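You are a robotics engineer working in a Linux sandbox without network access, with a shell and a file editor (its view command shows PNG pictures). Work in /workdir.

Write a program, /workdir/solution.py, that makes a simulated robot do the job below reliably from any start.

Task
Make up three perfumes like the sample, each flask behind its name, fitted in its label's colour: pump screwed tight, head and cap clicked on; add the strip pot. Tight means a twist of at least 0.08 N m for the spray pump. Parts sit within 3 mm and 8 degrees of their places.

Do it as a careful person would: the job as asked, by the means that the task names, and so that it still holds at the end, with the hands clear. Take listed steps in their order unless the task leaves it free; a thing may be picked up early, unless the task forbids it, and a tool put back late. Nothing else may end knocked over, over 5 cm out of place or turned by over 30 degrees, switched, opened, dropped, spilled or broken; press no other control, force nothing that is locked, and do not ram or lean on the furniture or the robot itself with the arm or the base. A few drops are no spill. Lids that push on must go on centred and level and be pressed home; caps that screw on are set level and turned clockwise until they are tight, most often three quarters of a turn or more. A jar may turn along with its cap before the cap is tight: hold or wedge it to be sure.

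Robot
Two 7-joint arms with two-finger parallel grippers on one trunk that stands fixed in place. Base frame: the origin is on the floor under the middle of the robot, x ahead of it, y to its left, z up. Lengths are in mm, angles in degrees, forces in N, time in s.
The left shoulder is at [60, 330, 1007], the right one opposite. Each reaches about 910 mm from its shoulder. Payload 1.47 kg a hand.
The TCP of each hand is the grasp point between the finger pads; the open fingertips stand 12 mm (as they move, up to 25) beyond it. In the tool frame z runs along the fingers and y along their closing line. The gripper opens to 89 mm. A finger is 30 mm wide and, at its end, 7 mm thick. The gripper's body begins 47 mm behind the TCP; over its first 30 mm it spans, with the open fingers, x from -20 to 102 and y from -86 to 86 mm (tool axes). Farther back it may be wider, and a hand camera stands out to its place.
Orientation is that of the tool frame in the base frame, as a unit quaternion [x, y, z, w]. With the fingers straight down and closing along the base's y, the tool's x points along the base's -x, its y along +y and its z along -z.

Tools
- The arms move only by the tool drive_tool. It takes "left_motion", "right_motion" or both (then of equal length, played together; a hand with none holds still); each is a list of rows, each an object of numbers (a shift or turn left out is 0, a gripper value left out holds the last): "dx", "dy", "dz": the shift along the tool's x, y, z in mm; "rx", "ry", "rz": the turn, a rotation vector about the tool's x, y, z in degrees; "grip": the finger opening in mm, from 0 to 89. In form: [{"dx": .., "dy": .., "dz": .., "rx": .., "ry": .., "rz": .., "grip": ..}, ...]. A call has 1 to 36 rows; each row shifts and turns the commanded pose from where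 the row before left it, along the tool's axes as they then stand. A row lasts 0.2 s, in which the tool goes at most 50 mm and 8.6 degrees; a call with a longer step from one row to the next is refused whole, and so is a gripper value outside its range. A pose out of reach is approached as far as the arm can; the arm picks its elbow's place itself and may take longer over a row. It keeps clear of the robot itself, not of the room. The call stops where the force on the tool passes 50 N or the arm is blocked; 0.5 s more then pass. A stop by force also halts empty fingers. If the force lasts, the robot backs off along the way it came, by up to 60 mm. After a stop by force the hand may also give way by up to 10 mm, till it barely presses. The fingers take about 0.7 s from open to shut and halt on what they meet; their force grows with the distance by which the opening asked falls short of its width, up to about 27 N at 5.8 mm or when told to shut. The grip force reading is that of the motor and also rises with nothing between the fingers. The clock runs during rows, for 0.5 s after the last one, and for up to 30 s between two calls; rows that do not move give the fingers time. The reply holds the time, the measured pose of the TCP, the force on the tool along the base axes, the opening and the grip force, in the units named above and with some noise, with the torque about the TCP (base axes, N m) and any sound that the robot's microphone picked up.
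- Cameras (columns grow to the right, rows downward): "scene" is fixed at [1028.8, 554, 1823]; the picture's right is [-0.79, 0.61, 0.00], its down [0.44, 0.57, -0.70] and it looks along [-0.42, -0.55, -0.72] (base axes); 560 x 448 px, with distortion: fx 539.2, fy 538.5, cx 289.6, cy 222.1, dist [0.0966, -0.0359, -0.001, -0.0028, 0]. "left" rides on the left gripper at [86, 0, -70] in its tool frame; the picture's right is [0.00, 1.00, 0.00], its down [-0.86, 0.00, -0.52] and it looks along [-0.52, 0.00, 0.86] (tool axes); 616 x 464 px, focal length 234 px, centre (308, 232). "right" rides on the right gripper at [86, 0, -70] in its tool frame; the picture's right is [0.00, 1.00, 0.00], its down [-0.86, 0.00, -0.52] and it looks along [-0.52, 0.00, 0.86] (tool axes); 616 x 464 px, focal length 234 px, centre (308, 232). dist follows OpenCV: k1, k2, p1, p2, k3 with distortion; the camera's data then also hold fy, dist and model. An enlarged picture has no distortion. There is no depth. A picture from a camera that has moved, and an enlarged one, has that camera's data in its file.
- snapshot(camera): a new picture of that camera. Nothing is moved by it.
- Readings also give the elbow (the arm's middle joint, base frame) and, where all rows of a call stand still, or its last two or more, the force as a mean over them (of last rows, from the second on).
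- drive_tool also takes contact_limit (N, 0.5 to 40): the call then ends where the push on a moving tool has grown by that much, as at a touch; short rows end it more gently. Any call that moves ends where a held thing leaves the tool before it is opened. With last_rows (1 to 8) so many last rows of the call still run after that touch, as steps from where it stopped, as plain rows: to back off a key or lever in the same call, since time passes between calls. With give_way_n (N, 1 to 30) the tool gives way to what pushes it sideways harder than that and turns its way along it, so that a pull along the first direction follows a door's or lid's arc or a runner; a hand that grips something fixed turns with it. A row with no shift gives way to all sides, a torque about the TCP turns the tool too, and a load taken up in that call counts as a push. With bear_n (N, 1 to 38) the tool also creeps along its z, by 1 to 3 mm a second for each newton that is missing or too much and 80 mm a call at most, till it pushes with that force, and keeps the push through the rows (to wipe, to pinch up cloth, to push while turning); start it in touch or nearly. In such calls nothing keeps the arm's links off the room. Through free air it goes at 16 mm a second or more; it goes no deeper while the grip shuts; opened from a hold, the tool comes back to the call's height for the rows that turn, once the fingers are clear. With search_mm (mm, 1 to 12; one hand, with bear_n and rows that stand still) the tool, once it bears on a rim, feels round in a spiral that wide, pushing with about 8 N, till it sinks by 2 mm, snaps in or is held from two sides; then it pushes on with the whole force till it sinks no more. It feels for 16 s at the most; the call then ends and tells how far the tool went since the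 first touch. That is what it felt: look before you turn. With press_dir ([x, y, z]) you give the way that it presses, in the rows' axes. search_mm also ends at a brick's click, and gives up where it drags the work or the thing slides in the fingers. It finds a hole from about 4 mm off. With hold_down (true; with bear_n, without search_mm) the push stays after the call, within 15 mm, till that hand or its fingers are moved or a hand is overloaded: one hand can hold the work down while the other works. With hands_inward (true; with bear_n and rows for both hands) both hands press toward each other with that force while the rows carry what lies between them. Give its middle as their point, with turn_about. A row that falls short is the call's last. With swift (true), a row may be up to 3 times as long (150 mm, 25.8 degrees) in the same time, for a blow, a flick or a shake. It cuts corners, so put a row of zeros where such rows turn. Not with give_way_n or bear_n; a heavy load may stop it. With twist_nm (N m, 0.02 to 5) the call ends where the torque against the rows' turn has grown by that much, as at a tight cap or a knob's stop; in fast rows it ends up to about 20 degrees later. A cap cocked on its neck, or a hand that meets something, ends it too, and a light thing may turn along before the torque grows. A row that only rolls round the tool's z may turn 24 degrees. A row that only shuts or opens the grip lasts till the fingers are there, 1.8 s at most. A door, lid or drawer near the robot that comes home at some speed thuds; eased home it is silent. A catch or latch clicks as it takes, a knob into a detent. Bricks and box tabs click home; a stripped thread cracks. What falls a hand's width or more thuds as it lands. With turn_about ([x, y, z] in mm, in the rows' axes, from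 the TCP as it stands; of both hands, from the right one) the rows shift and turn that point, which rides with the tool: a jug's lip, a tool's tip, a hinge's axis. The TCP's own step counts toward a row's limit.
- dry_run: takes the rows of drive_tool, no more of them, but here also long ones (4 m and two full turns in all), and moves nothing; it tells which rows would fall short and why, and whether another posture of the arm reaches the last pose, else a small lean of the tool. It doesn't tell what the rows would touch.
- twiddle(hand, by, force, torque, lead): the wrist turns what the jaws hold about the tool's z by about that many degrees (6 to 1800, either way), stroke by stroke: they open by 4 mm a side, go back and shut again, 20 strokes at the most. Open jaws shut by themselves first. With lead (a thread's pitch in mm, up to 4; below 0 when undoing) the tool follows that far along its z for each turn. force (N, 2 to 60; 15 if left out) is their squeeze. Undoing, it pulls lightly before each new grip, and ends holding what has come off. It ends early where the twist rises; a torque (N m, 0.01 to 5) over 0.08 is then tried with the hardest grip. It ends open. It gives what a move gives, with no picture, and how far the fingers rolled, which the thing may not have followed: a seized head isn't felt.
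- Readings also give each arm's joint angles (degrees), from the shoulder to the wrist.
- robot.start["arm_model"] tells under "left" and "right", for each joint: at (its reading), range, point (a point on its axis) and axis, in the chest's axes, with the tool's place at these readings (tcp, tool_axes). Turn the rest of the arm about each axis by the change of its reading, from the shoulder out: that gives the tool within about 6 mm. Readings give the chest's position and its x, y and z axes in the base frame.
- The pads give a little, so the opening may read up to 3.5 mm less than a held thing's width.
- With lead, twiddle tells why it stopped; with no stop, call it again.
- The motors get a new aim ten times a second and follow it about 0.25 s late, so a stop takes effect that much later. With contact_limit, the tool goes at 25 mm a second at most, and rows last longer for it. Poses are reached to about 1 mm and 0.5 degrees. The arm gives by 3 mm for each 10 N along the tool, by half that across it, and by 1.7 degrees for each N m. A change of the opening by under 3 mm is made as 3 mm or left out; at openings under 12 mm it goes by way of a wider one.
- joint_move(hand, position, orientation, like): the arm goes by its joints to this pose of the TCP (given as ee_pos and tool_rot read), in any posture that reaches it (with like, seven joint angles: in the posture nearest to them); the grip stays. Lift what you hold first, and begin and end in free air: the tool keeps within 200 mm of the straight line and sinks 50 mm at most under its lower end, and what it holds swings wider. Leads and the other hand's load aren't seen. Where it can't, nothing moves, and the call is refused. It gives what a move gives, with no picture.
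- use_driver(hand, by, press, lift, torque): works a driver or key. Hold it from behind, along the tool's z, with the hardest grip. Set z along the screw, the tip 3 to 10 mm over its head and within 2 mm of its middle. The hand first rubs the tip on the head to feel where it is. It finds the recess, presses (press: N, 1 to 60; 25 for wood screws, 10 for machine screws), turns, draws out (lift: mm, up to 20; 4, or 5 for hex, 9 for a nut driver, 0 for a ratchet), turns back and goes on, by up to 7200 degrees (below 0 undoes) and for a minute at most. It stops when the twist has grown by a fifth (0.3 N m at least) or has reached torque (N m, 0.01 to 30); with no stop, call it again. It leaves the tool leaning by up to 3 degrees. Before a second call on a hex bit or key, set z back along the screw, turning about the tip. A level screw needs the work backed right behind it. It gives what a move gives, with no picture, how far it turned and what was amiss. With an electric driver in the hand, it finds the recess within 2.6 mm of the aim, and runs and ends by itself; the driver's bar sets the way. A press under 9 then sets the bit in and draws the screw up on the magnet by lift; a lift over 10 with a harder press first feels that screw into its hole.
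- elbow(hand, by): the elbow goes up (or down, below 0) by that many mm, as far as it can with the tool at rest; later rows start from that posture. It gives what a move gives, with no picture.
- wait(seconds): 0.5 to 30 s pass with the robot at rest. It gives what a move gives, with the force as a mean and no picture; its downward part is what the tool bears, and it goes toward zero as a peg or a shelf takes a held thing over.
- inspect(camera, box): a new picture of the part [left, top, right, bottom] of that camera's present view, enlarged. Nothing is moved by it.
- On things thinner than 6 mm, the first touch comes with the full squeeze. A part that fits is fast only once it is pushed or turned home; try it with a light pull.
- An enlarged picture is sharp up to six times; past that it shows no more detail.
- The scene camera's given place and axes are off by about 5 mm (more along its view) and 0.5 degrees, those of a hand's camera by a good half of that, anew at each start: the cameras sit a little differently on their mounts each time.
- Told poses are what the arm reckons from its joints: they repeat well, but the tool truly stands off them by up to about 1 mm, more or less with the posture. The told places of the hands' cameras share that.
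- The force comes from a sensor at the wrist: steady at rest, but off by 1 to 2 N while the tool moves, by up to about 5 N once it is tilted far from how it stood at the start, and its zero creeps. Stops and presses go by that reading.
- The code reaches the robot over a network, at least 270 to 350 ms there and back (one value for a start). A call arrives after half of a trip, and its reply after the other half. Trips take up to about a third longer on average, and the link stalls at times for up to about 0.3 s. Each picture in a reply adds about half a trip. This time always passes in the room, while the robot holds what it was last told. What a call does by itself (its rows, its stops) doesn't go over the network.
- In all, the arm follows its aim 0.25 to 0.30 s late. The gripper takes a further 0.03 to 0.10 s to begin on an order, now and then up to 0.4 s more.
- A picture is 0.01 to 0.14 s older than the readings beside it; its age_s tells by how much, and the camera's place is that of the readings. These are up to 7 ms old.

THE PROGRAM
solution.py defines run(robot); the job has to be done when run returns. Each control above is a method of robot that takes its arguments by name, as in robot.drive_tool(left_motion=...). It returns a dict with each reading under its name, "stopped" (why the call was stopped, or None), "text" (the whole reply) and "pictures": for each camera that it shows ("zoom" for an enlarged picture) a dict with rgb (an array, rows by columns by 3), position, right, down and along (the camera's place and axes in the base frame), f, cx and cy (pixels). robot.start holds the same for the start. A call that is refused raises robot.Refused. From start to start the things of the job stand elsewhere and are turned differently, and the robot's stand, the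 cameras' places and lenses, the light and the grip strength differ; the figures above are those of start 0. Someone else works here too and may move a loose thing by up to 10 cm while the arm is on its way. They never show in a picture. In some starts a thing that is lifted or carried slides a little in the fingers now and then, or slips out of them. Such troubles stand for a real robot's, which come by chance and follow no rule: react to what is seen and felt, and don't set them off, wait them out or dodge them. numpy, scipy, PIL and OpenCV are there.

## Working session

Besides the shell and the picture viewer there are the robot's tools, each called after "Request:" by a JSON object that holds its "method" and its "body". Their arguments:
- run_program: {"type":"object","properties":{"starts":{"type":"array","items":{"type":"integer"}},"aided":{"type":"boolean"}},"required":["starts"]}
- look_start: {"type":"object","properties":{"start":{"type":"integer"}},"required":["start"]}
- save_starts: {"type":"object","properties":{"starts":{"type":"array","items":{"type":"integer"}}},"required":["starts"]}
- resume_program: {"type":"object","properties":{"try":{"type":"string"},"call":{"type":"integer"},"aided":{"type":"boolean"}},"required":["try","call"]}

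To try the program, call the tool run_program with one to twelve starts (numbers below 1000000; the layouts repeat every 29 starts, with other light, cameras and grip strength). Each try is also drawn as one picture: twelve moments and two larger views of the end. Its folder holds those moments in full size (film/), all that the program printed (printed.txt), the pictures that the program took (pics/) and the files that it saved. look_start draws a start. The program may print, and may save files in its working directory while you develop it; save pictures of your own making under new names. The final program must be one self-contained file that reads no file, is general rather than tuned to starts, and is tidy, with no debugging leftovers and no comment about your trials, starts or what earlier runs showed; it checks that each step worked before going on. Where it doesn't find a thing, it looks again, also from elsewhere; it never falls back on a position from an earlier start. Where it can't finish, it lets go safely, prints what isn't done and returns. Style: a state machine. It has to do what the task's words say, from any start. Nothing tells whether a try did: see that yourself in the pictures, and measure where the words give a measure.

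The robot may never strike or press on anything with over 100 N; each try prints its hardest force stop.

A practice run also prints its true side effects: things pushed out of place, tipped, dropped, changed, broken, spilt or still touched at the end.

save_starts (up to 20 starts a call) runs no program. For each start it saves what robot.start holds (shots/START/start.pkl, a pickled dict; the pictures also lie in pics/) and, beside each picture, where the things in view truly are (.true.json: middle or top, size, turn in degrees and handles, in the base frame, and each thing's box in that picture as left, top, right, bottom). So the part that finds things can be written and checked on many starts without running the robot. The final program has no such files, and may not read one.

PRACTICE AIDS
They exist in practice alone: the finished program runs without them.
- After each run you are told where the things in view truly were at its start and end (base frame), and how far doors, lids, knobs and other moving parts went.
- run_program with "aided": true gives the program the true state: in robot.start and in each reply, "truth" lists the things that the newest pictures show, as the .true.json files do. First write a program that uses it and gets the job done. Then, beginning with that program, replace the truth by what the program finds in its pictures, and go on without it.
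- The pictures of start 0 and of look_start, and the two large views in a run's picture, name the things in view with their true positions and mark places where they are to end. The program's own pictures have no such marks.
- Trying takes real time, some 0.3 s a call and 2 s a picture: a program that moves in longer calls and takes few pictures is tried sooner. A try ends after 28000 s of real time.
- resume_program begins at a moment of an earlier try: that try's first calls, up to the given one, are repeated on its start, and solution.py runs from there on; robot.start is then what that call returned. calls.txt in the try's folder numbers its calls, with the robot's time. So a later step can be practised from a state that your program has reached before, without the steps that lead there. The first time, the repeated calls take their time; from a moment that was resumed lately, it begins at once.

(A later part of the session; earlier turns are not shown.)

```bash
cd /workdir/dev; cat p0_base.py p1_arm.py
```

```text
"""Makes up three perfumes on the marble stand and adds the strip pot.

Lengths are in mm, angles in degrees, forces in N, all in the robot's base frame.
"""
import itertools
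import math
from dataclasses import dataclass, field
from enum import Enum, auto
from functools import cached_property, lru_cache

import cv2
import numpy as np
from scipy.optimize import least_squares
from scipy.spatial.transform import Rotation

# ---------------------------------------------------------------- geometry

X, Y, Z = np.eye(3)
FINGERS_DOWN = np.diag([1.0, -1.0, -1.0])


def vec(*values):
    return np.array(values, float)


def unit(v):
    return v / np.maximum(np.linalg.norm(v, axis=-1, keepdims=True), 1e-9)


def dot(a, b):
    return (a * b).sum(-1)


def angle_between(a, b):
    return np.degrees(np.arccos(np.clip(dot(a, b), -1, 1)))


def rot(v):
    """Rotation matrix (or matrices) of a rotation vector in degrees."""
    return Rotation.from_rotvec(np.asarray(v, float), degrees=True).as_matrix()


def rotvec(R):
    return Rotation.from_matrix(R).as_rotvec(degrees=True)


def wrap(angle):
    return (angle + 180.0) % 360.0 - 180.0


def heading(v):
    return math.degrees(math.atan2(v[1], v[0]))


def tool_axes(yaw, lean):
    """Tool axes with the camera side toward yaw and the fingers leaning that way."""
    return rot(Z * yaw) @ rot(-Y * lean) @ FINGERS_DOWN


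def swing_twist(R):
    """Splits tool axes into a swing away from straight down and a yaw."""
    axis = np.cross(-Z, R[:, 2])
    swing = unit(axis) * math.degrees(math.atan2(np.linalg.norm(axis), -R[2, 2]))
    return swing, heading(rot(-swing) @ R[:, 0])


@dataclass
class Pose:
    p: np.ndarray
    R: np.ndarray = field(default_factory=lambda: np.eye(3))

    def __matmul__(self, other):
        return Pose(self.p + self.R @ other.p, self.R @ other.R)

    def __call__(self, points):
        return np.asarray(points, float) @ self.R.T + self.p

    def inverse(self):
        return Pose(-self.R.T @ self.p, self.R.T)

    def shifted(self, shift):
        return Pose(self.p + shift, self.R)

    def turn_to(self, other):
        return np.linalg.norm(rotvec(self.R.T @ other.R))


def upright(p, yaw=0.0):
    return Pose(np.array(p, float), rot(Z * yaw))


def softened(errors, scale):
    """Errors whose squares grow only slowly beyond scale, so that outliers count for little."""
    return np.sign(errors) * scale * np.sqrt(np.log1p((errors / scale) ** 2))


def corners_of(box):
    """The eight corners of a box given by its low and high corner."""
    return np.array(list(itertools.product(*np.transpose(box))), float)


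class Trouble(Exception):
    """A step did not go as planned."""


# ---------------------------------------------------------------- the arms

CAMERA = Pose(vec(86, 0, -70), np.array([[0, -0.856, -0.517], [1, 0, 0], [0, -0.517, 0.856]]))
SHOULDERS = {"left": vec(60, 330, 1007), "right": vec(60, -330, 1007)}
UPPER_ARM, FOREARM, WRIST_OFFSET, HAND_LENGTH = 297.7, 351.2, 76.0, 247.0
OPEN = 88.0
EASY_JOINTS = [0, 20, 0, 100, 0, 80, 0]


def fingertip(opening):
    """How far the fingertips stand beyond the TCP; they swing on 55 mm links."""
    return math.sqrt(55.0 ** 2 - (opening / 2 - 9.0) ** 2) - 29.9


def hand_boxes(opening):
    """The fingers, the knuckles and the body of the hand as boxes in the tool frame."""
    half, tip = opening / 2, fingertip(opening)

    def pair(*boxes):
        return [np.array(box, float) * (1, side, 1) for box in boxes for side in (1, -1)]

    fingers = pair(((-15.5, half, tip - 10), (15.5, half + 7, tip)),
                   ((-15.5, half, tip - 44), (15.5, half + 13, tip - 10)))
    knuckles = pair(((-16, half - 4, tip - 56), (16, half + 22, tip - 44)),
                    ((-16, half - 12, tip - 66), (16, half + 38, tip - 54)),
                    ((-10, 40, tip - 100), (10, max(half + 44, 60), tip - 64)))
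    body = np.array([((-24, -52, -75), (24, 52, -47)), ((-38, -52, -190), (38, 52, -75)),
                     ((-64, -20, -122), (-38, 20, -76)), ((38, -17, -100), (107, 17, -58)),
                     ((-55, -55, -300), (55, 55, -190))], float)
    return fingers, knuckles, list(body)


@lru_cache(maxsize=None)
def hand_points(opening):
    """Points on the fingers' edges, and on the surface of the rest of the hand."""
    def sampled(boxes, spacing, faces):
        points = []
        for low, high in boxes:
            axes = [np.linspace(a, b, math.ceil(abs(b - a) / spacing) + 1) for a, b in zip(low, high)]
            grid = np.array(list(itertools.product(*axes)))
            points.append(grid[((grid == low) | (grid == high)).sum(1) >= faces])
        return np.vstack(points).astype(np.float32)

    fingers, knuckles, body = hand_boxes(opening)
    return sampled(fingers, 6, 2), np.vstack([sampled(knuckles, 17, 2), sampled(body, 27, 1)])


class Arm:
    """One arm with its gripper and camera."""

    def __init__(self, robot, name, readings):
        self.robot, self.name, self.readings = robot, name, readings
        self.shoulder = SHOULDERS[name]
        self.side = np.sign(self.shoulder[1])
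        self.mount, self.white = np.zeros(6), np.full(3, 170.0)
        self.bias = np.zeros(3)
        self.aim = self.pose
        model = robot.start["arm_model"][name]
        self.roll_sign = -np.sign(np.dot(model["axis"][6], np.array(model["tool_axes"])[2]))

    def read(self, what):
        return np.array(self.readings[f"{self.name}_{what}"], float)

    @property
    def pose(self):
        return Pose(self.read("ee_pos"), Rotation.from_quat(self.read("tool_rot")).as_matrix())

    @property
    def opening(self):
        return float(self.read("opening"))

    # -- what the arm can do

    @property
    def wound(self):
        """Whether the first and the third joint have turned far against each other, toward their ends."""
        return abs(self.read("joint angles")[2]) > 70

    def bearing(self, pose):
        """Direction from the shoulder to the wrist."""
        return heading(pose.p - HAND_LENGTH * pose.R[:, 2] - self.shoulder)

    def roll(self, pose):
        """How far the camera side is turned from the arm's own direction."""
        return wrap(swing_twist(pose.R)[1] - self.bearing(pose))

    def strain(self, p, R):
        """For TCP poses, a cost that grows toward the end of the reach and the wrist's limits."""
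        along = R[..., 2]
        flange = p - HAND_LENGTH * along - self.shoulder
        forearm = unit(flange)
        for _ in range(3):
            aside = unit(forearm - dot(forearm, along)[..., None] * along)
            line = flange - WRIST_OFFSET * aside
            span, level = np.linalg.norm(line, axis=-1), unit(np.cross(Z, line))
            cosine = (span ** 2 + FOREARM ** 2 - UPPER_ARM ** 2) / (2 * span * FOREARM)
            dip = np.arccos(np.minimum(cosine, 1.0))[..., None] + math.radians(12.7)
            forearm = np.cos(dip) * unit(line) + np.sin(dip) * np.cross(level, unit(line))
        slack = UPPER_ARM + FOREARM - span
        swivel = abs(np.degrees(np.arctan2(dot(along, level), dot(along, np.cross(level, forearm)))))
        bend, roll = angle_between(forearm, along), angle_between(aside, R[..., 0])
        excess = ((45 - slack) / 12, (28 - bend) / 12, (swivel - 60) / 30, (roll - 90) / 40)
        cost = sum(np.maximum(e, 0) ** 2 for e in excess)
        return np.where((slack < 10) | (span < 250) | (roll > 155) | (swivel > 140), np.inf, cost)

    # -- paths

    def between(self, a, b, step, turn=8.4, roll=None):
        """Poses from a to b, turning the way that the last joint allows."""
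        (swing_a, yaw_a), (swing_b, _) = swing_twist(a.R), swing_twist(b.R)
        roll_a = self.roll(a) if roll is None else roll + wrap(self.roll(a) - roll)
        spin = self.roll(b) - roll_a + wrap(self.bearing(b) - self.bearing(a))
        sweep = math.hypot(spin, np.linalg.norm(swing_b - swing_a)) * 1.05
        count = max(1, math.ceil(np.linalg.norm(b.p - a.p) / step), math.ceil(sweep / turn))
        while True:
            poses = [Pose(a.p + t * (b.p - a.p),
                          rot(swing_a + t * (swing_b - swing_a)) @ tool_axes(yaw_a + t * spin, 0))
                     for t in np.arange(count + 1) / count]
            if all(np.linalg.norm(rotvec(u.R.T @ v.R)) <= turn for u, v in zip(poses, poses[1:])):
                return poses[1:]
            count += 1

    def route(self, goals, step, turn=8.4):
        """Poses from the present aim through the goals."""
        joints = self.read("joint angles")
        roll = self.roll_sign * (joints[6] + joints[4] * math.cos(math.radians(joints[5])))
        poses = [self.aim]
        for goal in goals:
            poses += self.between(poses[-1], goal, step, turn, roll if len(poses) == 1 else None)
        return poses[1:]

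    def rows(self, poses):
        steps = [a.inverse() @ b for a, b in zip([self.aim] + poses, poses)]
        names = ("dx", "dy", "dz", "rx", "ry", "rz")
        return [dict(zip(names, map(float, np.r_[s.p, rotvec(s.R)]))) for s in steps]

    def can_follow(self, goals):
        rows = self.rows(self.route(goals, step=300.0, turn=30.0))
        try:
            return "every row is in reach" in self.robot.dry_run(**{f"{self.name}_motion": rows})["text"]
        except self.robot.Refused:
            return False

    # -- moving

    def drive(self, rows, **options):
        self.readings.update(self.robot.drive_tool(**{f"{self.name}_motion": rows}, **options))
        return self.readings["stopped"]

    def follow(self, poses, opening=None, **options):
        """Drives through the poses; returns why the arm was stopped, if it was."""
        for first in range(0, len(poses), 36):
            part = poses[first:first + 36]
            rows = self.rows(part)
            if opening is not None:
                rows[0]["grip"] = float(opening)
            stopped = self.drive(rows, **options)
            astray = np.linalg.norm(self.pose.p - part[-1].p) > 2.5 or self.pose.turn_to(part[-1]) > 1.2
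            self.aim = self.pose if stopped or astray else part[-1]
            if stopped:
                return stopped
        return None

    def go(self, *goals, step=35.0, opening=None):
        """Moves through free air, with a pause at each corner, and checks that the hand got there."""
        poses = []
        for pose in self.route(goals, step):
            poses += [pose] * (1 + any(np.allclose(pose.p, goal.p) for goal in goals[:-1]))
        stopped = self.follow(poses, opening)
        if not stopped and self.aim is not poses[-1] and np.linalg.norm(self.pose.p - goals[-1].p) < 30:
            stopped = self.follow(self.route(goals[-1:], step))
        if stopped:
            raise Trouble(f"the {self.name} hand was stopped: {stopped}")
        if np.linalg.norm(self.pose.p - goals[-1].p) > 4 or self.pose.turn_to(goals[-1]) > 3:
            raise Trouble(f"the {self.name} hand fell short of its goal")

    def swing_to(self, goal):
        """Goes to the goal by the joints, into an easy posture; tells if it can."""
        place = dict(position=goal.p.tolist(), orientation=Rotation.from_matrix(goal.R).as_quat().tolist())
        try:
            self.readings.update(self.robot.joint_move(hand=self.name, like=EASY_JOINTS, **place))
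        except self.robot.Refused as refusal:
            note("REFUSED", str(refusal))
            return False
        self.aim = self.pose
        note("swing", self.name, self.read("joint angles"), self.pose.p - goal.p)
        return True

    def feel(self, goal, limit, step=2.5):
        """Moves toward the goal till the hand meets something; tells if it did."""
        stopped = self.follow(self.route([goal], step), contact_limit=limit)
        if stopped and "force" not in stopped:
            raise Trouble(f"the {self.name} hand was stopped: {stopped}")
        return bool(stopped)

    def press(self, force, floor):
        """Pushes straight down till a click, that force or that height, and eases off; tells if it clicked.

        The arm gives under load, so each push also takes back the hand's drift to the side.
        """
        line, tare, clicked = self.pose, self.read("contact_force")[2], False
        for _ in range(30):
            load = self.read("contact_force")[2] - tare
            if clicked or load > force or self.pose.p[2] < floor:
                break
            aim = Pose(self.aim.p + (line.p - self.pose.p) * (1, 1, 0) - 2.5 * Z, line.R @ self.pose.R.T @ self.aim.R)
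            stopped = self.drive(self.rows([aim]))
            clicked = any(sound in self.readings["text"] for sound in ("snap", "click"))
            self.aim = self.pose if stopped else aim
            if stopped:
                raise Trouble(f"the {self.name} hand was stopped: {stopped}")
        note("press", load, clicked)
        self.go(Pose(vec(*line.p[:2], self.pose.p[2] + 0.3), line.R))
        return clicked

    def grip(self, opening):
        self.drive([{"grip": float(opening)}])
        return self.opening

    # -- looking

    def picture(self, centre, zoom):
        """An enlarged picture around a pixel of the camera's view."""
        half = vec(308, 232) / zoom
        centre = np.clip(centre, half, vec(616, 464) - half)
        box = [int(round(v)) for v in np.r_[centre - half, centre + half]]
        reply = self.robot.inspect(camera=self.name, box=box)
        return View(reply["pictures"]["zoom"], self.pose, self.opening, self.mount, self.white)

    def look_at(self, point, radius):
        """A picture that shows a ball of that radius around the point."""
        q = (self.pose @ CAMERA).inverse()(point)
        zoom = np.clip(q[2] ** 2 / (radius * np.linalg.norm(q)), 1.05, 6)
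        return self.picture(vec(308, 232) + 234 * q[:2] / q[2], zoom)


def viewpoint(point, distance, yaw, lean, above=0.0):
    """The TCP pose that shows the point this many degrees above the picture's middle."""
    R = tool_axes(yaw, lean)
    sight = CAMERA.R @ unit(vec(0, -math.tan(math.radians(above)), 1))
    return Pose(point - R @ (CAMERA.p + distance * sight), R)
```

```bash
cd /workdir/dev; cat p4_things.py p5_site.py
```

```text
# ---------------------------------------------------------------- the parts

@dataclass
class Piece:
    """A convex piece of a part. Its paint is "own" for the part's colour, or None if hard to see."""
    paint: str
    radius: float
    corners: np.ndarray


def turned(paint, *profile):
    """A round piece from the (height, radius) points of its profile."""
    rings = [circle(Z * z, radius, 28 if radius > 5 else 10)[0] for z, radius in profile]
    return Piece(paint, max(radius for _, radius in profile), np.vstack(rings))


def rounded_block(half, radius):
    ball = unit(np.array([p for p in itertools.product((-1, 0, 1), repeat=3) if any(p)], float))
    inner = corners_of([radius - half, half - radius])
    corners = [c + radius * b for c in inner for b in ball if (b * c >= 0).all()]
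    return Piece("own", half.min(), np.array(corners))


@dataclass
class Shape:
    """A kind of part, about the middle of the body that it is held by, with z along its axis."""
    half: np.ndarray
    pieces: list
    round: bool = True

    @cached_property
    def corners(self):
        return np.vstack([piece.corners for piece in self.pieces])


SHAPES = {
    "flask": Shape(vec(13, 19, 26), [rounded_block(vec(13, 19, 26), 3.0),
                                     turned(None, (26, 7.4), (37, 7.4))], round=False),
    "pump": Shape(vec(10.7, 10.7, 7), [turned("own", (-7, 10.7), (6.3, 10.7), (7, 10)),
                                       turned("own", (7, 6), (10.3, 5.8)),
                                       turned("white", (10.3, 2), (17, 2)),
                                       turned("white", (-7, 3.8), (-13, 3.8), (-17, 1.5)),
                                       turned("white", (-17, 1.5), (-50, 1.5))]),
    "head": Shape(vec(6.9, 6.9, 6), [turned("own", (-6, 6.9), (5.3, 6.9), (6, 6.2))]),
    "cap": Shape(vec(14.4, 14.4, 18), [turned("own", (-18, 14.4), (16.8, 14.4), (18, 13.2))]),
    "pot": Shape(vec(15, 15, 25), [turned("own", (-25, 14), (-24, 15), (25, 15)),
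                                   turned("white", (25, 6.8), (58, 7.8))]),
    "sample": Shape(vec(13, 19, 26), [rounded_block(vec(13, 19, 26), 3.0),
                                      turned(None, (26, 14.4), (63, 14.4))], round=False)}
LYING = rot(Y * 90)


@dataclass(eq=False)
class Part:
    """A thing of the job. Hints tell where it may be, decoys where it is not, misses how a hand failed."""
    kind: str
    paint: str
    name: str
    pose: Pose = None
    hints: list = field(default_factory=list)
    decoys: list = field(default_factory=list)
    misses: list = field(default_factory=list)

    @property
    def shape(self):
        return SHAPES[self.kind]

    @property
    def standing(self):
        return abs(self.pose.R[2, 2]) > 0.7

    @property
    def bodies(self):
        """The corners of each piece where it is now."""
        return [self.pose(piece.corners) for piece in self.shape.pieces]

    def paint_of(self, piece):
        return self.paint if piece.paint == "own" else piece.paint

    def mirrors(self, pose):
        """Glossy sides that stand upright mirror the ground; then only the top face is distinct."""
        return self.paint in ("black", "gold") and abs(pose.R[2, 2]) > 0.9

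    def outline(self, view, pose, spacing, top_only=False):
        """For each piece, the points and tangents (own frame) of its outline against the background."""
        hulls = []
        for piece in self.shape.pieces:
            corners = piece.corners
            if top_only and piece.paint == "own":
                rise = corners[:, 2] * np.sign(pose.R[2, 2])
                corners = corners[rise > rise.max() - 1.5]
            pixels = view.project(pose(corners))
            order = cv2.convexHull(pixels.astype(np.float32), clockwise=True, returnPoints=False)[:, 0]
            order = np.append(order, order[0])
            hulls.append((piece, corners[order], pixels[order]))
        scale, outlines = view.scale(pose.p), []
        for piece, ring, pixels in hulls:
            run = np.r_[0, np.cumsum(np.linalg.norm(np.diff(pixels, axis=0), axis=1))]
            marks = np.arange(0.5 * spacing * scale, run[-1], spacing * scale)
            side = np.searchsorted(run, marks) - 1
            tangents = ring[side + 1] - ring[side]
            points = ring[side] + tangents * ((marks - run[side]) / (run[side + 1] - run[side]))[:, None]
            spots, bare = view.project(pose(points)), np.ones(len(points), bool)
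            for other, _, polygon in hulls:
                behind = top_only and other.corners[:, 2].max() < piece.corners[:, 2].min()
                if other is not piece and not behind:
                    normals = unit(np.diff(polygon, axis=0))[:, ::-1] * [-1, 1]
                    bare &= (spots @ normals.T - (polygon[:-1] * normals).sum(1)).max(1) > 0.8 * scale
            if piece.paint and bare.any():
                outlines.append((piece, points[bare], unit(tangents[bare])))
        return outlines

    def in_sight(self, view, pose):
        """The share of the part's body that nothing known hides."""
        points = pose(self.shape.pieces[0].corners)
        return view.shows(view.project(points), points[:, 2] + 2).mean()

    def likeness(self, views, pose, shifts=np.zeros((1, 3)), slack=1.0):
        """How well the pictures show this part at the pose, from 0 to 1, for each shift of it."""
        spacing = self.shape.half[0] / 5 * max(1.0, slack / 1.5)
        views = [view for view in views if view.lookup(view.free, view.project(pose.p + shifts)).any()]
        scores = []
        for top_only in {False, self.mirrors(pose)}:
            sums = {"own": np.zeros((2, len(shifts))), "white": np.zeros((2, len(shifts)))}
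            for view in views:
                for piece, points, tangents in self.outline(view, pose, spacing, top_only):
                    merit, seen = self.support(view, piece, pose, points, tangents, shifts, slack)
                    sums[piece.paint] += np.array([(merit * seen).sum(1), seen.sum(1)]) * spacing
            (own, length), (white, white_length) = sums.values()
            scores.append(own / np.maximum(length, 5 * self.shape.half[0])
                          * (0.6 + 0.4 * (white + 30) / (white_length + 30)))
        return np.max(scores, 0)

    def support(self, view, piece, pose, points, tangents, shifts, slack):
        """For each shift and outline point: how like the piece's edge it looks, and if it is in sight."""
        scale = view.scale(pose.p)
        pixels, normals = view.across(pose(points), tangents @ pose.R.T)
        pixels = pixels + (view.project(pose.p + shifts) - view.project(pose.p))[:, None]
        gap, radius = max(slack * scale, 2.0), piece.radius * scale
        depths = (-0.8 * radius, -0.45 * radius, -min(gap, radius), gap, gap + 2.5 * scale)
        probes = np.stack([pixels + normals * depth for depth in depths])
        paint = view.lookup(view.paints[self.paint_of(piece)], probes)
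        inside, outside = 0.65 * paint[:3].max(0) + 0.35 * paint[:3].mean(0), paint[3:].mean(0)
        tones = view.lookup(view.tones, probes[2:4])
        step = np.linalg.norm((tones[0] - tones[1]) * TONE_WEIGHTS, axis=2)
        edge = np.minimum(np.maximum(step / 0.15, 1.3 * (paint[2] - paint[3])), 1)
        if self.paint == "pink":
            # The pot may lie on a cloth of a deeper pink, and its white strips on the white table.
            paler = np.clip((tones[1, ..., 0] - tones[0, ..., 0]) / 0.035, 0, 1)
            edge, outside = np.maximum(edge, paler), outside * (1 - paler) * (piece.paint == "own")
        merit = np.sqrt(inside) * (0.1 + 0.9 * edge) * (1 - 0.8 * outside)
        return merit, view.shows(probes[3], pose(points)[:, 2] + shifts[:, 2:] + 2)

    def fitted(self, views, pose, spread, reaches, axes=np.eye(3)):
        """The pose nearby at which the part's outline lies on the pictures' edges."""
        def edges_of(view, at):
            outline = self.outline(view, at, self.shape.half[0] / 9, self.mirrors(at))
            return [(self.paint_of(piece), points, tangents) for piece, points, tangents in outline]
        return fit_edges(views, pose, edges_of, spread, reaches, axes)

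    def base_likeness(self, views, pose, end):
        """How much an end looks like the lower one, where 0.3 is in doubt.

        The lower end of a head or a cap is hollow and looks uneven; that of a flask has no neck.
        """
        half = self.shape.half
        if self.kind == "flask":
            neck = pose(circle(Z * end * (half[2] + 6), 3)[0])
            return 1 - np.mean([view.lookup(view.paints[self.paint], view.project(neck)) for view in views])
        facing = [end * unit(view.camera.p - pose(Z * end * half[2])) @ pose.R[:, 2] for view in views]
        if max(facing) < 0.25:
            return 0.3
        view = views[np.argmax(facing)]
        rings = np.vstack([circle(Z * end * half[2], share * half[0])[0] for share in (0.1, 0.3, 0.5, 0.72)])
        return view.lookup(view.tones, view.project(pose(rings)))[:, 2].std()

    def right_way_round(self, views, pose):
        """The pose, or the same end for end, as the pictures show it."""
        if self.kind in ("head", "cap") or self.kind == "flask" and abs(pose.R[2, 2]) < 0.7:
            top, bottom = (self.base_likeness(views, pose, end) for end in (1, -1))
            note("ends", self, top, bottom)
            if top > bottom:
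                return pose @ Pose(np.zeros(3), rot(X * 180))
        return pose

# ---------------------------------------------------------------- the work place

class Site:
    """What stands where: the board with its rack, the stand, and the parts."""

    def __init__(self, stand, board):
        self.stand, self.board, self.parts = stand, board, []
        self.corner = np.round(board.p[:2]) - (450, 750)
        self.tops = [frame(corners_of([(*(-vec(*size) / 2), 0), (*(vec(*size) / 2), 0)])[::2] + centre)
                     for frame, centre, size in ((board, 0, BOARD_SIZE), (board, PLINTH, PLINTH_SIZE),
                                                 (stand, 0, STAND_SIZE), (board, RACK, RACK_SIZE))]
        self.ground = np.full((900, 1500), TABLE_Z, np.float32)
        for top in self.tops:
            self.build(self.ground, top)
        self.clutter = np.full_like(self.ground, TABLE_Z)

    def note_clutter(self, views):
        """Takes all beside and behind the board for tall, unless the views show bare table there."""
        points = plan_points(Pose(vec(*self.corner, TABLE_Z)), *(np.arange(0, n, 3.0) for n in self.ground.shape))
        white = [view.lookup(view.paints["white"] & view.free, view.project(points)) for view in views]
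        local = self.board.inverse()(points)
        beside = (local[..., 0] > BOARD_SIZE[0] / 2 + 8) | (abs(local[..., 1]) > BOARD_SIZE[1] / 2 + 8)
        unknown = beside & (np.max(white, 0) < 0.6) & (local[..., 0] > -BOARD_SIZE[0] / 2)
        unknown = cv2.morphologyEx(unknown.astype(np.uint8), cv2.MORPH_OPEN, np.ones((3, 3)))
        unknown = cv2.dilate(unknown, np.ones((7, 7))).repeat(3, 0).repeat(3, 1)
        self.clutter = np.float32(TABLE_Z) + np.float32(110) * unknown

    def build(self, heights, corners):
        """Raises a height map to the top of a convex body."""
        cells = corners[:, :2] - self.corner
        low = np.clip(np.floor(cells.min(0)).astype(int) - 1, 0, np.array(heights.shape) - 2)
        high = np.maximum(np.ceil(cells.max(0)).astype(int) + 2, low + 1)
        window = heights[low[0]:high[0], low[1]:high[1]]
        body = np.zeros_like(window)
        fill_hull(body, (cells - low)[:, ::-1], corners[:, 2].max())
        np.maximum(window, body, out=window)

    def height(self, heights, points):
        """A height map's values under the points."""
        i = np.clip((points[..., 0] - (self.corner[0] - 0.5)).astype(np.int32), 0, heights.shape[0] - 1)
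        j = np.clip((points[..., 1] - (self.corner[1] - 0.5)).astype(np.int32), 0, heights.shape[1] - 1)
        return heights[i, j]

    # -- finding parts

    def stances(self, part):
        """The ways that a part can rest: its axes, its middle's height, and the turn that repeats it."""
        half = part.shape.half
        if not part.shape.round:
            return [(np.eye(3), half[2], 180), (LYING, half[0], 180), (rot(X * 90), half[1], 180)]
        return [(np.eye(3), half[2], 1), (LYING, half[0], 180 if part.kind in ("head", "cap") else 360)]

    def candidates(self, part, views):
        """Rough poses (with their likeness) on and around the board, best first."""
        radius, found = part.shape.half[0], []
        step = max(2.0, radius / 4.5)
        grid = plan_points(self.board.shifted(-BOARD_Z * Z), np.arange(-160, 260, step), np.arange(-470, 470, step))
        ground = self.height(self.ground, grid)
        for axes, lift, period in self.stances(part):
            points = grid + Z * (ground + lift)[..., None]
            pixels = [view.project(points) for view in views]
            seen = np.array([view.shows(p, points[..., 2] + 8) for view, p in zip(views, pixels)])
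            paint = np.array([cv2.blur(view.lookup(view.paints[part.paint], p), (7, 7))
                              for view, p in zip(views, pixels)])
            likely = (np.minimum(paint, 0.5) * seen).sum(0) > 0.3 * np.maximum(seen.sum(0), 1)
            if part.kind == "pump":
                likely &= (ground > RACK_Z - 5) == (period == 1)
            points = points[likely]
            tiles = np.unique(np.floor(points[:, :2] / 45), axis=0, return_inverse=True)[1].ravel()
            for tile in range(tiles.max(initial=-1) + 1):
                spots = points[tiles == tile]
                middle = spots.mean(0)
                poses = [Pose(middle, rot(Z * yaw) @ axes) for yaw in range(0, period, 15)]
                scores = np.array([part.likeness(views, pose, spots - middle, 2.5) for pose in poses])
                k, n = np.unravel_index(scores.argmax(), scores.shape)
                found.append((scores[k, n], Pose(spots[n], poses[k].R)))
        return sorted(found, key=lambda item: -item[0])

    def settle(self, part, views, pose):
        """The exact pose and likeness of a part that rests near this pose."""
        if abs(pose.R[2, 2]) < 0.7 or not part.shape.round:
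            shifts = plan_points(Pose(np.zeros(3)), *[np.arange(-4.5, 5, 1.5)] * 2).reshape(-1, 3)
            poses = [Pose(pose.p, rot(Z * yaw) @ pose.R) for yaw in range(-16, 17, 4)]
            scores = np.array([part.likeness(views, p, shifts, 1.5) for p in poses])
            k, n = np.unravel_index(scores.argmax(), scores.shape)
            pose = poses[k].shifted(shifts[n])
        pose = part.fitted(views, pose, vec(8, 8, 0.2, 0.2, 0.2, 10), (3, 2, 1))
        return part.likeness(views, pose)[0], pose

    def astray(self, point):
        """How unlikely a place is for a part, by its distance from the board."""
        outside = abs(self.board.inverse()(point)[:2]) - vec(*BOARD_SIZE) / 2
        return np.clip(outside.max() / 300, 0, 0.25)

    def search(self, parts, views):
        """Looks for these parts; each gets its best place that no other has, or None."""
        for view in views:
            view.hide_behind(self.tops)
        offers = []
        for part in parts:
            rough = [(score, pose) for score, pose in self.candidates(part, views)
                     if all(np.linalg.norm(pose.p - decoy) > 12 for decoy in part.decoys)]
            poses = [pose for score, pose in rough[:6] if score > 0.7 * rough[0][0]]
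            offers += [(*self.settle(part, views, pose), part) for pose in part.hints + poses]
            part.pose = None
        for score, pose, part in sorted(offers, key=lambda offer: self.astray(offer[1].p) - offer[0]):
            taken = any(np.linalg.norm(other.pose.p - pose.p) < 0.8 * (other.shape.half[0] + part.shape.half[0])
                        for other in self.parts if other.pose and (other.paint != part.paint or not other.hints))
            if score > 0.5 and not taken and part.pose is None:
                part.pose = pose
        for part in parts:
            if part.pose is None:
                part.decoys = []
        note("offers", [(part.name, round(score, 2), pose.p.round().tolist(), round(pose.R[2, 2], 1), pose is part.pose) for score, pose, part in offers])
```

```bash
cd /workdir/dev; cat p6_plan.py; cat dbg.py drop.py; cat no.py lv.py
```

```text
# ---------------------------------------------------------------- planning

FINGER_PLAY = 4.0


@dataclass
class Grasps:
    """Ways to hold a part with the same tool axes (in the part's frame): TCP places and their costs."""
    R: np.ndarray
    width: float
    places: np.ndarray
    costs: np.ndarray


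@lru_cache(maxsize=None)
def grasps_of(kind, least_share=0.5):
    """All the ways to hold a kind of part with at least that share of its body between the pads."""
    shape, ways = SHAPES[kind], []
    half = shape.half
    for turn, width in [(0, 2 * half[1])] + [(90, 2 * half[0])] * (not shape.round):
        tip = fingertip(width)
        middles = np.array([(x, 0, tip - depth) for x in range(-24, 25, 3) for depth in range(-15, 28, 2)])
        for lean in range(-170, 181, 10):
            R = rot(Z * turn) @ tool_axes(0, lean)
            line = middles[:, None] + np.linspace(-half[2], half[2], 21)[:, None] * R[2]
            on_pad = (abs(line[..., 0]) < 13.5) & (line[..., 2] < tip - 1.5) & (line[..., 2] > tip - 36)
            share = on_pad.mean(1) * half[2] / min(half[2], 11.0)
            offset = np.hypot(middles[:, 0], middles[:, 2] - (tip - 8))
            good = (share > least_share) & (abs(middles[:, 0]) < 27 - 20 * least_share)
            good &= middles[:, 2] + (shape.corners @ R)[:, 2].min() > -27
            costs = np.interp(share, (0, 0.5, 1), (25, 2.5, 0)) + 0.04 * abs(middles[:, 0]) + 0.03 * offset + turn / 360
            if good.any():
                ways.append(Grasps(R, width, -middles[good] @ R.T, costs[good]))
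    if kind in ("pump", "head", "cap"):
        # A lying one can also be pinched by its ends; a pump above its tube and stem.
        width, middle, short = (17.3, 1.65, 4.4) if kind == "pump" else (2 * half[2], 0.0, -5.0)
        across = np.arange(-15.0, 16, 3)
        places = np.c_[0 * across - fingertip(width) - short, across, 0 * across + middle]
        for side in (1, -1):
            ways.append(Grasps(np.array([side * Y, side * Z, X]).T, width, places, 4 + (across / 9) ** 4))
    return ways


class Room:
    """Height maps of all that a hand has to keep clear of, leaving out one part."""

    def __init__(self, site, without=None):
        self.site = site
        self.heights = site.ground.copy()
        for part in site.parts:
            if part is not without and part.pose is not None:
                for corners in part.bodies:
                    site.build(self.heights, corners)
        self.tight = cv2.dilate(self.heights, cv2.getStructuringElement(cv2.MORPH_ELLIPSE, (5, 5))) + 1.4
        self.wide = cv2.dilate(self.heights, cv2.getStructuringElement(cv2.MORPH_ELLIPSE, (17, 17))) + 4.0
        self.wary = np.maximum(self.wide, site.clutter)

    def depth(self, heights, places, points):
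        """For each place of the TCP, how deep the points about it lie under a map."""
        points = points[points[:, 2] + places[:, 2].min() < TABLE_Z + 130]
        spots = places.astype(np.float32)[:, None] + points
        return (self.site.height(heights, spots) - spots[..., 2]).max(1, initial=-100)

    def risk(self, places, R, opening):
        """For each place of the TCP, a cost of the hand's nearness to things; inf where it hits one."""
        fingers, rest = (points @ R.T.astype(np.float32) for points in hand_points(round(opening)))
        risk = np.where(self.depth(self.tight, places, fingers) > 0, np.inf, 0.0)
        free = np.isfinite(risk)
        if free.any():
            places = places[free]
            risk[free] = (np.where(self.depth(self.tight, places, rest) > 0, np.inf, 0.0)
                          + np.where(self.depth(self.wide, places, rest) > 0, 12.0, 0.0)
                          + np.clip(self.depth(self.wide, places, fingers), 0, 7) * 0.3
                          + np.clip(self.depth(self.wary, places, rest) + 12, 0, 70) * 0.08)
        return risk

    def level(self, poses, opening, load):
        """The lowest height of the TCP at which hand and load pass over everything in these poses."""
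        points = np.vstack([*hand_points(round(opening)), load])
        return max(pose.p[2] + self.depth(self.wary, pose.p[None], points @ pose.R.T)[0] for pose in poses) + 10


@dataclass
class Plan:
    """How an arm takes a part from one pose to another; the poses are the part's."""
    cost: float
    arm: Arm
    grasp: Pose
    width: float
    start: Pose
    goal: Pose
    final: bool

    @property
    def opening(self):
        return self.width + 2 * FINGER_PLAY


def best_first(options):
    """Of (cost, option) pairs, the options that can be done, the cheapest first."""
    return [option for cost, option in sorted(options, key=lambda pair: pair[0]) if np.isfinite(cost)]


def equivalents(part, pose):
    """The poses that look the same as this one."""
    if not part.shape.round:
        spins = (0, 180)
    elif abs(pose.R[2, 2]) > 0.7:
        spins = range(0, 360, 15)
    else:
        level = math.degrees(math.atan2(-pose.R[2, 1], -pose.R[2, 0]))
        spins = [level + side + roll for side in (0, 180) for roll in (0, -12, 12, -24, 24)]
    return [pose @ upright(np.zeros(3), spin) for spin in spins]


def access(room, arm, part, pose, ways, lean_cost=0.4):
    """For each set of grasps, the cost of each at this pose and the equivalent pose that gives it."""
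    poses, result = equivalents(part, pose), []
    turns = np.array([p.R for p in poses])
    for grasps in ways:
        Rs = turns @ grasps.R
        lean, slant = angle_between(Rs[..., 2], -Z), abs(Rs[:, 2, 1])
        places = pose.p + grasps.places @ turns.transpose(0, 2, 1)
        strain = np.max([arm.strain(places.mean(1) + Z * lift, Rs) for lift in (0, 80)], 0)
        base = strain + lean_cost * (lean / 30) ** 2 + 10 * slant
        base += sum((Rs * miss).sum((1, 2)) > 2.7 for miss in part.misses)
        base[(lean > 91) | (slant > 0.45)] = np.inf
        costs = np.full(places.shape[:2], np.inf)
        for k in np.argsort(base):
            if base[k] < min(20, costs.min() + 2):
                costs[k] = base[k] + room.risk(places[k], Rs[k], grasps.width + 2 * FINGER_PLAY)
        result.append((costs.min(0), [poses[k] for k in costs.argmin(0)]))
    return result


def combine(arm, ways, picks, puts, final):
    """The best plan for each set of grasps that serves at both ends."""
    plans = []
    for grasps, (pick_costs, starts), (put_costs, goals) in zip(ways, picks, puts):
        costs = grasps.costs + pick_costs + put_costs
        k = costs.argmin()
        if np.isfinite(costs[k]):
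            grasp = Pose(grasps.places[k], grasps.R)
            plans.append(Plan(costs[k], arm, grasp, grasps.width, starts[k], goals[k], final))
    return plans


def resting_places(room, part, near, count=3):
    """Poses in which the part can be put down for a while, with room for the hand around it."""
    site, half = room.site, part.shape.half
    flat = (room.heights < BOARD_Z + 1) & (site.clutter <= TABLE_Z)
    flat &= cv2.morphologyEx(site.ground, cv2.MORPH_GRADIENT, np.ones((3, 3))) == 0
    space = cv2.distanceTransform(flat.astype(np.uint8), cv2.DIST_L2, 3)
    spots = plan_points(site.board, np.arange(-65, 90, 10.0), np.arange(-420, 421, 10.0)).reshape(-1, 3)
    low, high = part.shape.corners[:, 2].min(), part.shape.corners[:, 2].max()
    clear = site.height(space, spots) - math.hypot((high - low) / 2, half[0])
    merit = np.where(clear > 3, np.minimum(clear, 35), -np.inf) - 0.04 * np.linalg.norm(spots - near, axis=1)
    merit -= 0.06 * spots[:, 0] + 12 * (site.height(site.ground, spots) < BOARD_Z - 1)
    poses = []
    for _ in range(count):
        if np.isfinite(merit.max()):
            spot = vec(*spots[merit.argmax(), :2], site.height(site.ground, spots[merit.argmax()]))
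            merit[np.linalg.norm(spots - spot, axis=1) < 110] = -np.inf
            for axes, lift, period in site.stances(part):
                if axes[2, 2] < 0.7:
                    lying = [Pose(spot + Z * lift, rot(Z * yaw) @ axes) for yaw in range(0, 360, 30)]
                    poses += [pose.shifted(-pose.R[:, 2] * (high + low) / 2) for pose in lying]
                elif part.kind != "pump":
                    poses += [upright(spot + Z * lift, yaw) for yaw in range(0, period, 45)]
    # The rack's holes take a pump; on its top, a level hand has room to lay down a head.
    if part.kind == "pump":
        poses += [site.board @ upright(RACK + hole + Z * half[2]) for hole in RACK_HOLES]
    if part.kind == "head":
        poses += [site.board @ Pose(RACK + hole / 2 + Z * half[0], rot(Z * yaw) @ LYING)
                  for hole in RACK_HOLES[::2] for yaw in (90, -90)]
    return [pose for pose in poses if site.height(room.wide, pose.p) < pose.p[2]]


def plan_moves(room, arms, part, target):
    """Plans that bring the part to the target, at once or by way of a resting place; best first."""
    ways = grasps_of(part.kind)
    lean_cost = {"head": 1.5, "cap": 0.8}.get(part.kind, 0.4)
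    picks = {arm: access(room, arm, part, part.pose, ways) for arm in arms}
    puts = {arm: access(room, arm, part, target, ways, lean_cost) for arm in arms}
    plans = [plan for arm in arms for plan in combine(arm, ways, picks[arm], puts[arm], True)]
    if min([plan.cost for plan in plans], default=np.inf) > 11:
        for rest in resting_places(room, part, (part.pose.p + target.p) / 2):
            there = {arm: access(room, arm, part, rest, ways) for arm in arms}
            onward = [plan.cost for arm in arms for plan in combine(arm, ways, there[arm], puts[arm], True)]
            first = [plan for arm in arms for plan in combine(arm, ways, picks[arm], there[arm], False)]
            if onward and first:
                plans.append(min(first, key=lambda plan: plan.cost))
                plans[-1].cost += min(onward) + 1
    return sorted(plans, key=lambda plan: plan.cost)


def plan_aside(room, arms, part, away_from):
    """Plans that move the part to a resting place away from a point; best first."""
    ways, plans = grasps_of(part.kind, 0.1), []
    picks = {arm: access(room, arm, part, part.pose, ways) for arm in arms}
    for rest in resting_places(room, part, part.pose.p, 4):
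        if np.linalg.norm(rest.p - away_from) > 90 and (rest.R[2, 2] > 0.7 or not part.standing):
            rest = Pose(rest.p, part.pose.R) if part.standing else rest
            for arm in arms:
                plans += combine(arm, ways, picks[arm], access(room, arm, part, rest, ways), False)
    return sorted(plans, key=lambda plan: plan.cost)


def plan_rest(room, arm, part, held, width):
    """Poses of the hand that put down the part that it holds; best first."""
    grasp = held.inverse()
    ways = [Grasps(grasp.R, width, grasp.p[None], np.zeros(1))]
    options = [access(room, arm, part, rest, ways)[0] for rest in resting_places(room, part, arm.pose.p, 4)]
    return best_first([(costs[0], poses[0] @ grasp) for costs, poses in options])


def around(room, arm, point, hand, opening):
    """A pose of the hand turned clockwise about the vertical through a point, by steps of 15, with costs."""
    poses = [upright(point, -spin) @ hand for spin in range(0, 360, 15)]
    costs = [max(arm.strain(p.p, p.R), arm.strain(p.p + 40 * Z, p.R)) + room.risk(p.p[None], p.R, opening)[0]
             for p in poses]
    return poses, np.array(costs)


def plan_stroke(room, arms, pump):
    """The arm, its first pose and the sweep of a clockwise stroke about the pump's axis; best first."""
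    options, width = [], 2 * pump.shape.half[0]
    for arm, lean in itertools.product(arms, (0, 8, 16, 24, 32)):
        R = tool_axes(0, lean)
        corner = R @ vec(-15.5 if lean else 0, 0, fingertip(width))
        tip = R @ vec(-lean / 5, 0, fingertip(width) - 8)
        place = vec(-tip[0], 0, -corner[2] - pump.shape.half[2] + 2.2)
        poses, costs = around(room, arm, pump.pose.p, Pose(place, R), width + 2 * FINGER_PLAY)
        for first, steps in itertools.product(range(24), (4, 6, 8, 10)):
            worst = np.roll(costs, -first)[:steps + 1].max()
            options.append((worst + lean / 8 - steps / 5, (arm, poses[first], 15 * steps)))
    return best_first(options)


def plan_push(room, arms, top):
    """The arm and the pose in which its shut fingertips touch a level face; best first."""
    options = []
    for arm, lean in itertools.product(arms, (0, 8, 16, 24, 32)):
        R = tool_axes(0, lean)
        poses, costs = around(room, arm, top, Pose(-R @ vec(-13 if lean else 0, 0, fingertip(0)), R), 0)
        options += [(cost + lean / 8 + arm.aim.turn_to(pose) / 180, (arm, pose)) for cost, pose in zip(costs, poses)]
    return best_first(options)


def plan_look(room, arm, point, sight, distance=225.0):
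    """TCP poses that show the point from about the direction of sight; best first."""
    inward = unit((arm.shoulder - point) * (1, 1, 0))
    options = []
    for yaw, lean in itertools.product(range(-90, 91, 30), range(0, 51, 10)):
        R = tool_axes(heading(-inward) + yaw, lean)
        for give in (0, 0.2, 0.4, 0.7):
            direction = unit(sight + give * inward)
            right, down, along = -direction @ R @ CAMERA.R
            if abs(right) < 0.7 * along and -0.75 * along < down < 0.1 * along:
                pose = Pose(point + distance * direction - R @ CAMERA.p, R)
                cost = arm.strain(pose.p, R) + 8 * give + 3 * (1 - along) + arm.aim.turn_to(pose) / 90
                ray = point + np.arange(6, 100, 3.0)[:, None] * direction
                cost += 5 * np.any(room.site.height(room.tight, ray) > ray[:, 2])
                options.append((cost + room.risk(pose.p[None], R, arm.opening)[0], pose))
    return best_first(options)


import pickle, time, traceback
LOG=[]; NOTES=[]; CALLS=[]
class Spy:
    def __init__(s,robot):
        s.r=robot; s.start=robot.start; s.Refused=robot.Refused; s.last=robot.start; s.n=0
    def __getattr__(s,name):
        def call(**kw):
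            s.n+=1
            r=getattr(s.r,name)(**kw)
            if 'time_s' in r and 'left_ee_pos' in r: s.last=r
            read={k:v for k,v in s.last.items() if k not in('pictures','text','truth','arm_model')}
            extra=' | '.join(l for l in r['text'].split('\n') if not l.startswith(('left','right','chest','time_s')))
            if name=='dry_run': extra=r['text']
            CALLS.append(dict(n=s.n,name=name,kw={k:(len(v) if 'motion' in k else v) for k,v in kw.items()},read=read,extra=extra[:400],state=STATE[0],
                aims={a.name:(a.aim.p,a.aim.R) for a in JOB[0].arms} if JOB else None))
            if r.get('pictures'):
                pic=dict(list(r['pictures'].values())[0]); pic['jpg']=cv2.imencode('.jpg',pic.pop('rgb')[...,::-1],[cv2.IMWRITE_JPEG_QUALITY,97,cv2.IMWRITE_JPEG_SAMPLING_FACTOR,cv2.IMWRITE_JPEG_SAMPLING_FACTOR_444])[1]
                a=[a for a in JOB[0].arms if a.name==kw.get('camera')]
                LOG.append(dict(n=s.n,tag=STATE[0],hand=kw.get('camera'),pic=pic,truth=r.get('truth'),read=read))
            return r
        return call
STATE=['']; JOB=[]
def plain(v):
    if isinstance(v,Pose): return ('pose',v.p,v.R)
    if isinstance(v,Part): return v.name
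    if isinstance(v,Plan):
        f=lambda h:'%d/%d'%(angle_between(h.R[:,2],-Z),v.arm.roll(h))
        return '%s%.1f %s>%s w%d%s'%(v.arm.name[0],v.cost,f(v.start@v.grasp),f(v.goal@v.grasp),v.width,'' if v.final else ' REST')
    return v
def note(*a):
    NOTES.append((JOB[0].robot.n,len(LOG)-1)+tuple(plain(v) for v in a))
def run(robot):
    job=Job(Spy(robot)); JOB.append(job)
    for st in State:
        f=getattr(job,st.name.lower(),None)
        if f:
            def g(f=f,st=st):
                STATE[0]=st.name.lower()+' '+(job.part.name if job.part else '')
                try: return f()
                except (Trouble,robot.Refused) as e:
                    note('TROUBLE',st.name,str(e)); print('[%d]'%job.robot.n,end=' '); raise
            setattr(job,st.name.lower(),g)
    if 'inject' in globals(): inject(job)
    try: job.run()
    except Exception: print(traceback.format_exc()[-900:])
    print('calls',job.robot.n,'t',job.readings['time_s'],'cpu %.0f'%time.process_time())
    s=job.site
    pickle.dump(dict(log=LOG,notes=NOTES,calls=CALLS,cal={a.name:(a.mount,a.white,a.bias) for a in job.arms},
        site=s and dict(stand=plain(s.stand),board=plain(s.board),parts=[(p.kind,p.paint,p.name,plain(p.pose)) for p in s.parts])),open('log.pkl','wb'))

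def inject(job):
    import random
    globals()['MAX_TRIES']=7
    rng=random.Random(int(abs(job.readings['left_ee_pos'][0]*10+job.readings['right_ee_pos'][1]*1000))); dropped=[]
    victims=rng.sample(['flask','pump','head','cap','pot'],3); which={k:rng.randrange(3 if k!='pot' else 1) for k in victims}; cnt={}
    for arm in job.arms:
        def follow(poses,opening=None,arm=arm,f=arm.follow,**kw):
            if STATE[0].startswith('carry') and job.held is not None and len(poses)>3:
                k=job.part.kind; cnt[k]=cnt.get(k,-1)+1
                if which.get(k)==cnt[k]:
                    n=rng.randrange(1,min(len(poses),33)); rows=arm.rows(poses[:n+2]); rows[n-1]['grip']=min(arm.opening+12,88.)
                    arm.drive(rows); arm.grip(0); arm.aim=arm.pose
                    print('INJECTED drop',job.part.name,n,len(poses),arm.pose.p.round()); return 'injected'
            return f(poses,opening,**kw)
        arm.follow=follow
import sys,pickle,glob,numpy as np
# nt.py run start [filters]: print notes
def fmt(v):
    if isinstance(v,tuple): return ''
    if isinstance(v,np.ndarray): return '['+' '.join('%.1f'%x if abs(v).max()>0.6 else '%.2f'%x for x in v)+']'
    if isinstance(v,(float,np.floating)): return '%.2f'%v
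    return str(v)[:70]
for d in sorted(glob.glob('/workdir/runs/%s_start%s'%(sys.argv[1],sys.argv[2]))):
    L=pickle.load(open(d+'/log.pkl','rb')); print('==',d[-8:])
    for n in L['notes']:
        s='%d/%d '%n[:2]+' '.join(fmt(v) for v in n[2:])
        if len(sys.argv)<4 or any(f in s for f in sys.argv[3:]): print(s)
from off import *
# helpers for executor logs
def rl(run,s): return pickle.load(open(glob.glob('/workdir/runs/%s_start%s/log.pkl'%(run,s))[0],'rb'))
def lsite(L):
    s=L['site']; site=Site(Pose(*s['stand'][1:]),Pose(*s['board'][1:])); return site
def lview(L,i,site=None):
    e=L['log'][i]; pic=dict(e['pic']); pic['rgb']=cv2.imdecode(pic['jpg'],1)[...,::-1].copy()
    m,w,b=L['cal'][e['hand']]; v=mkview(dict(e,pic=pic),m,w); v.tag=e['tag']; v.truth=e['truth']; v.hand=e['hand']; v.i=i
    v.hide_behind(site.tops if site else []); return v
def lpart(L,name):
    k,p,n,_=[q for q in L['site']['parts'] if q[2]==name][0]; return Part(k,p,n)
def label(im,t): return cv2.putText(np.ascontiguousarray(im),t,(4,18),0,0.6,(255,255,0),2)
def dots(im,v,part,pose,col=(0,255,0),top=False):
    for piece,pts,t in part.outline(v,pose,0.8,top):
        for q in v.project(pose(pts)): cv2.circle(im,(int(q[0]+.5),int(q[1]+.5)),1,col,-1)
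    return im
if __name__=='__main__':
    ims=[]
    for a in sys.argv[3:]:
        r,s,sel=a.split(':'); L=rl(r,s)
        for i in sel.split(','):
            v=lview(L,int(i)); ims.append(label(np.clip(v.rgb*1.25,0,255).astype(np.uint8),'%s/%s %s'%(s,i,v.tag)))
    sheet(ims,int(sys.argv[1]),float(sys.argv[2]))
```

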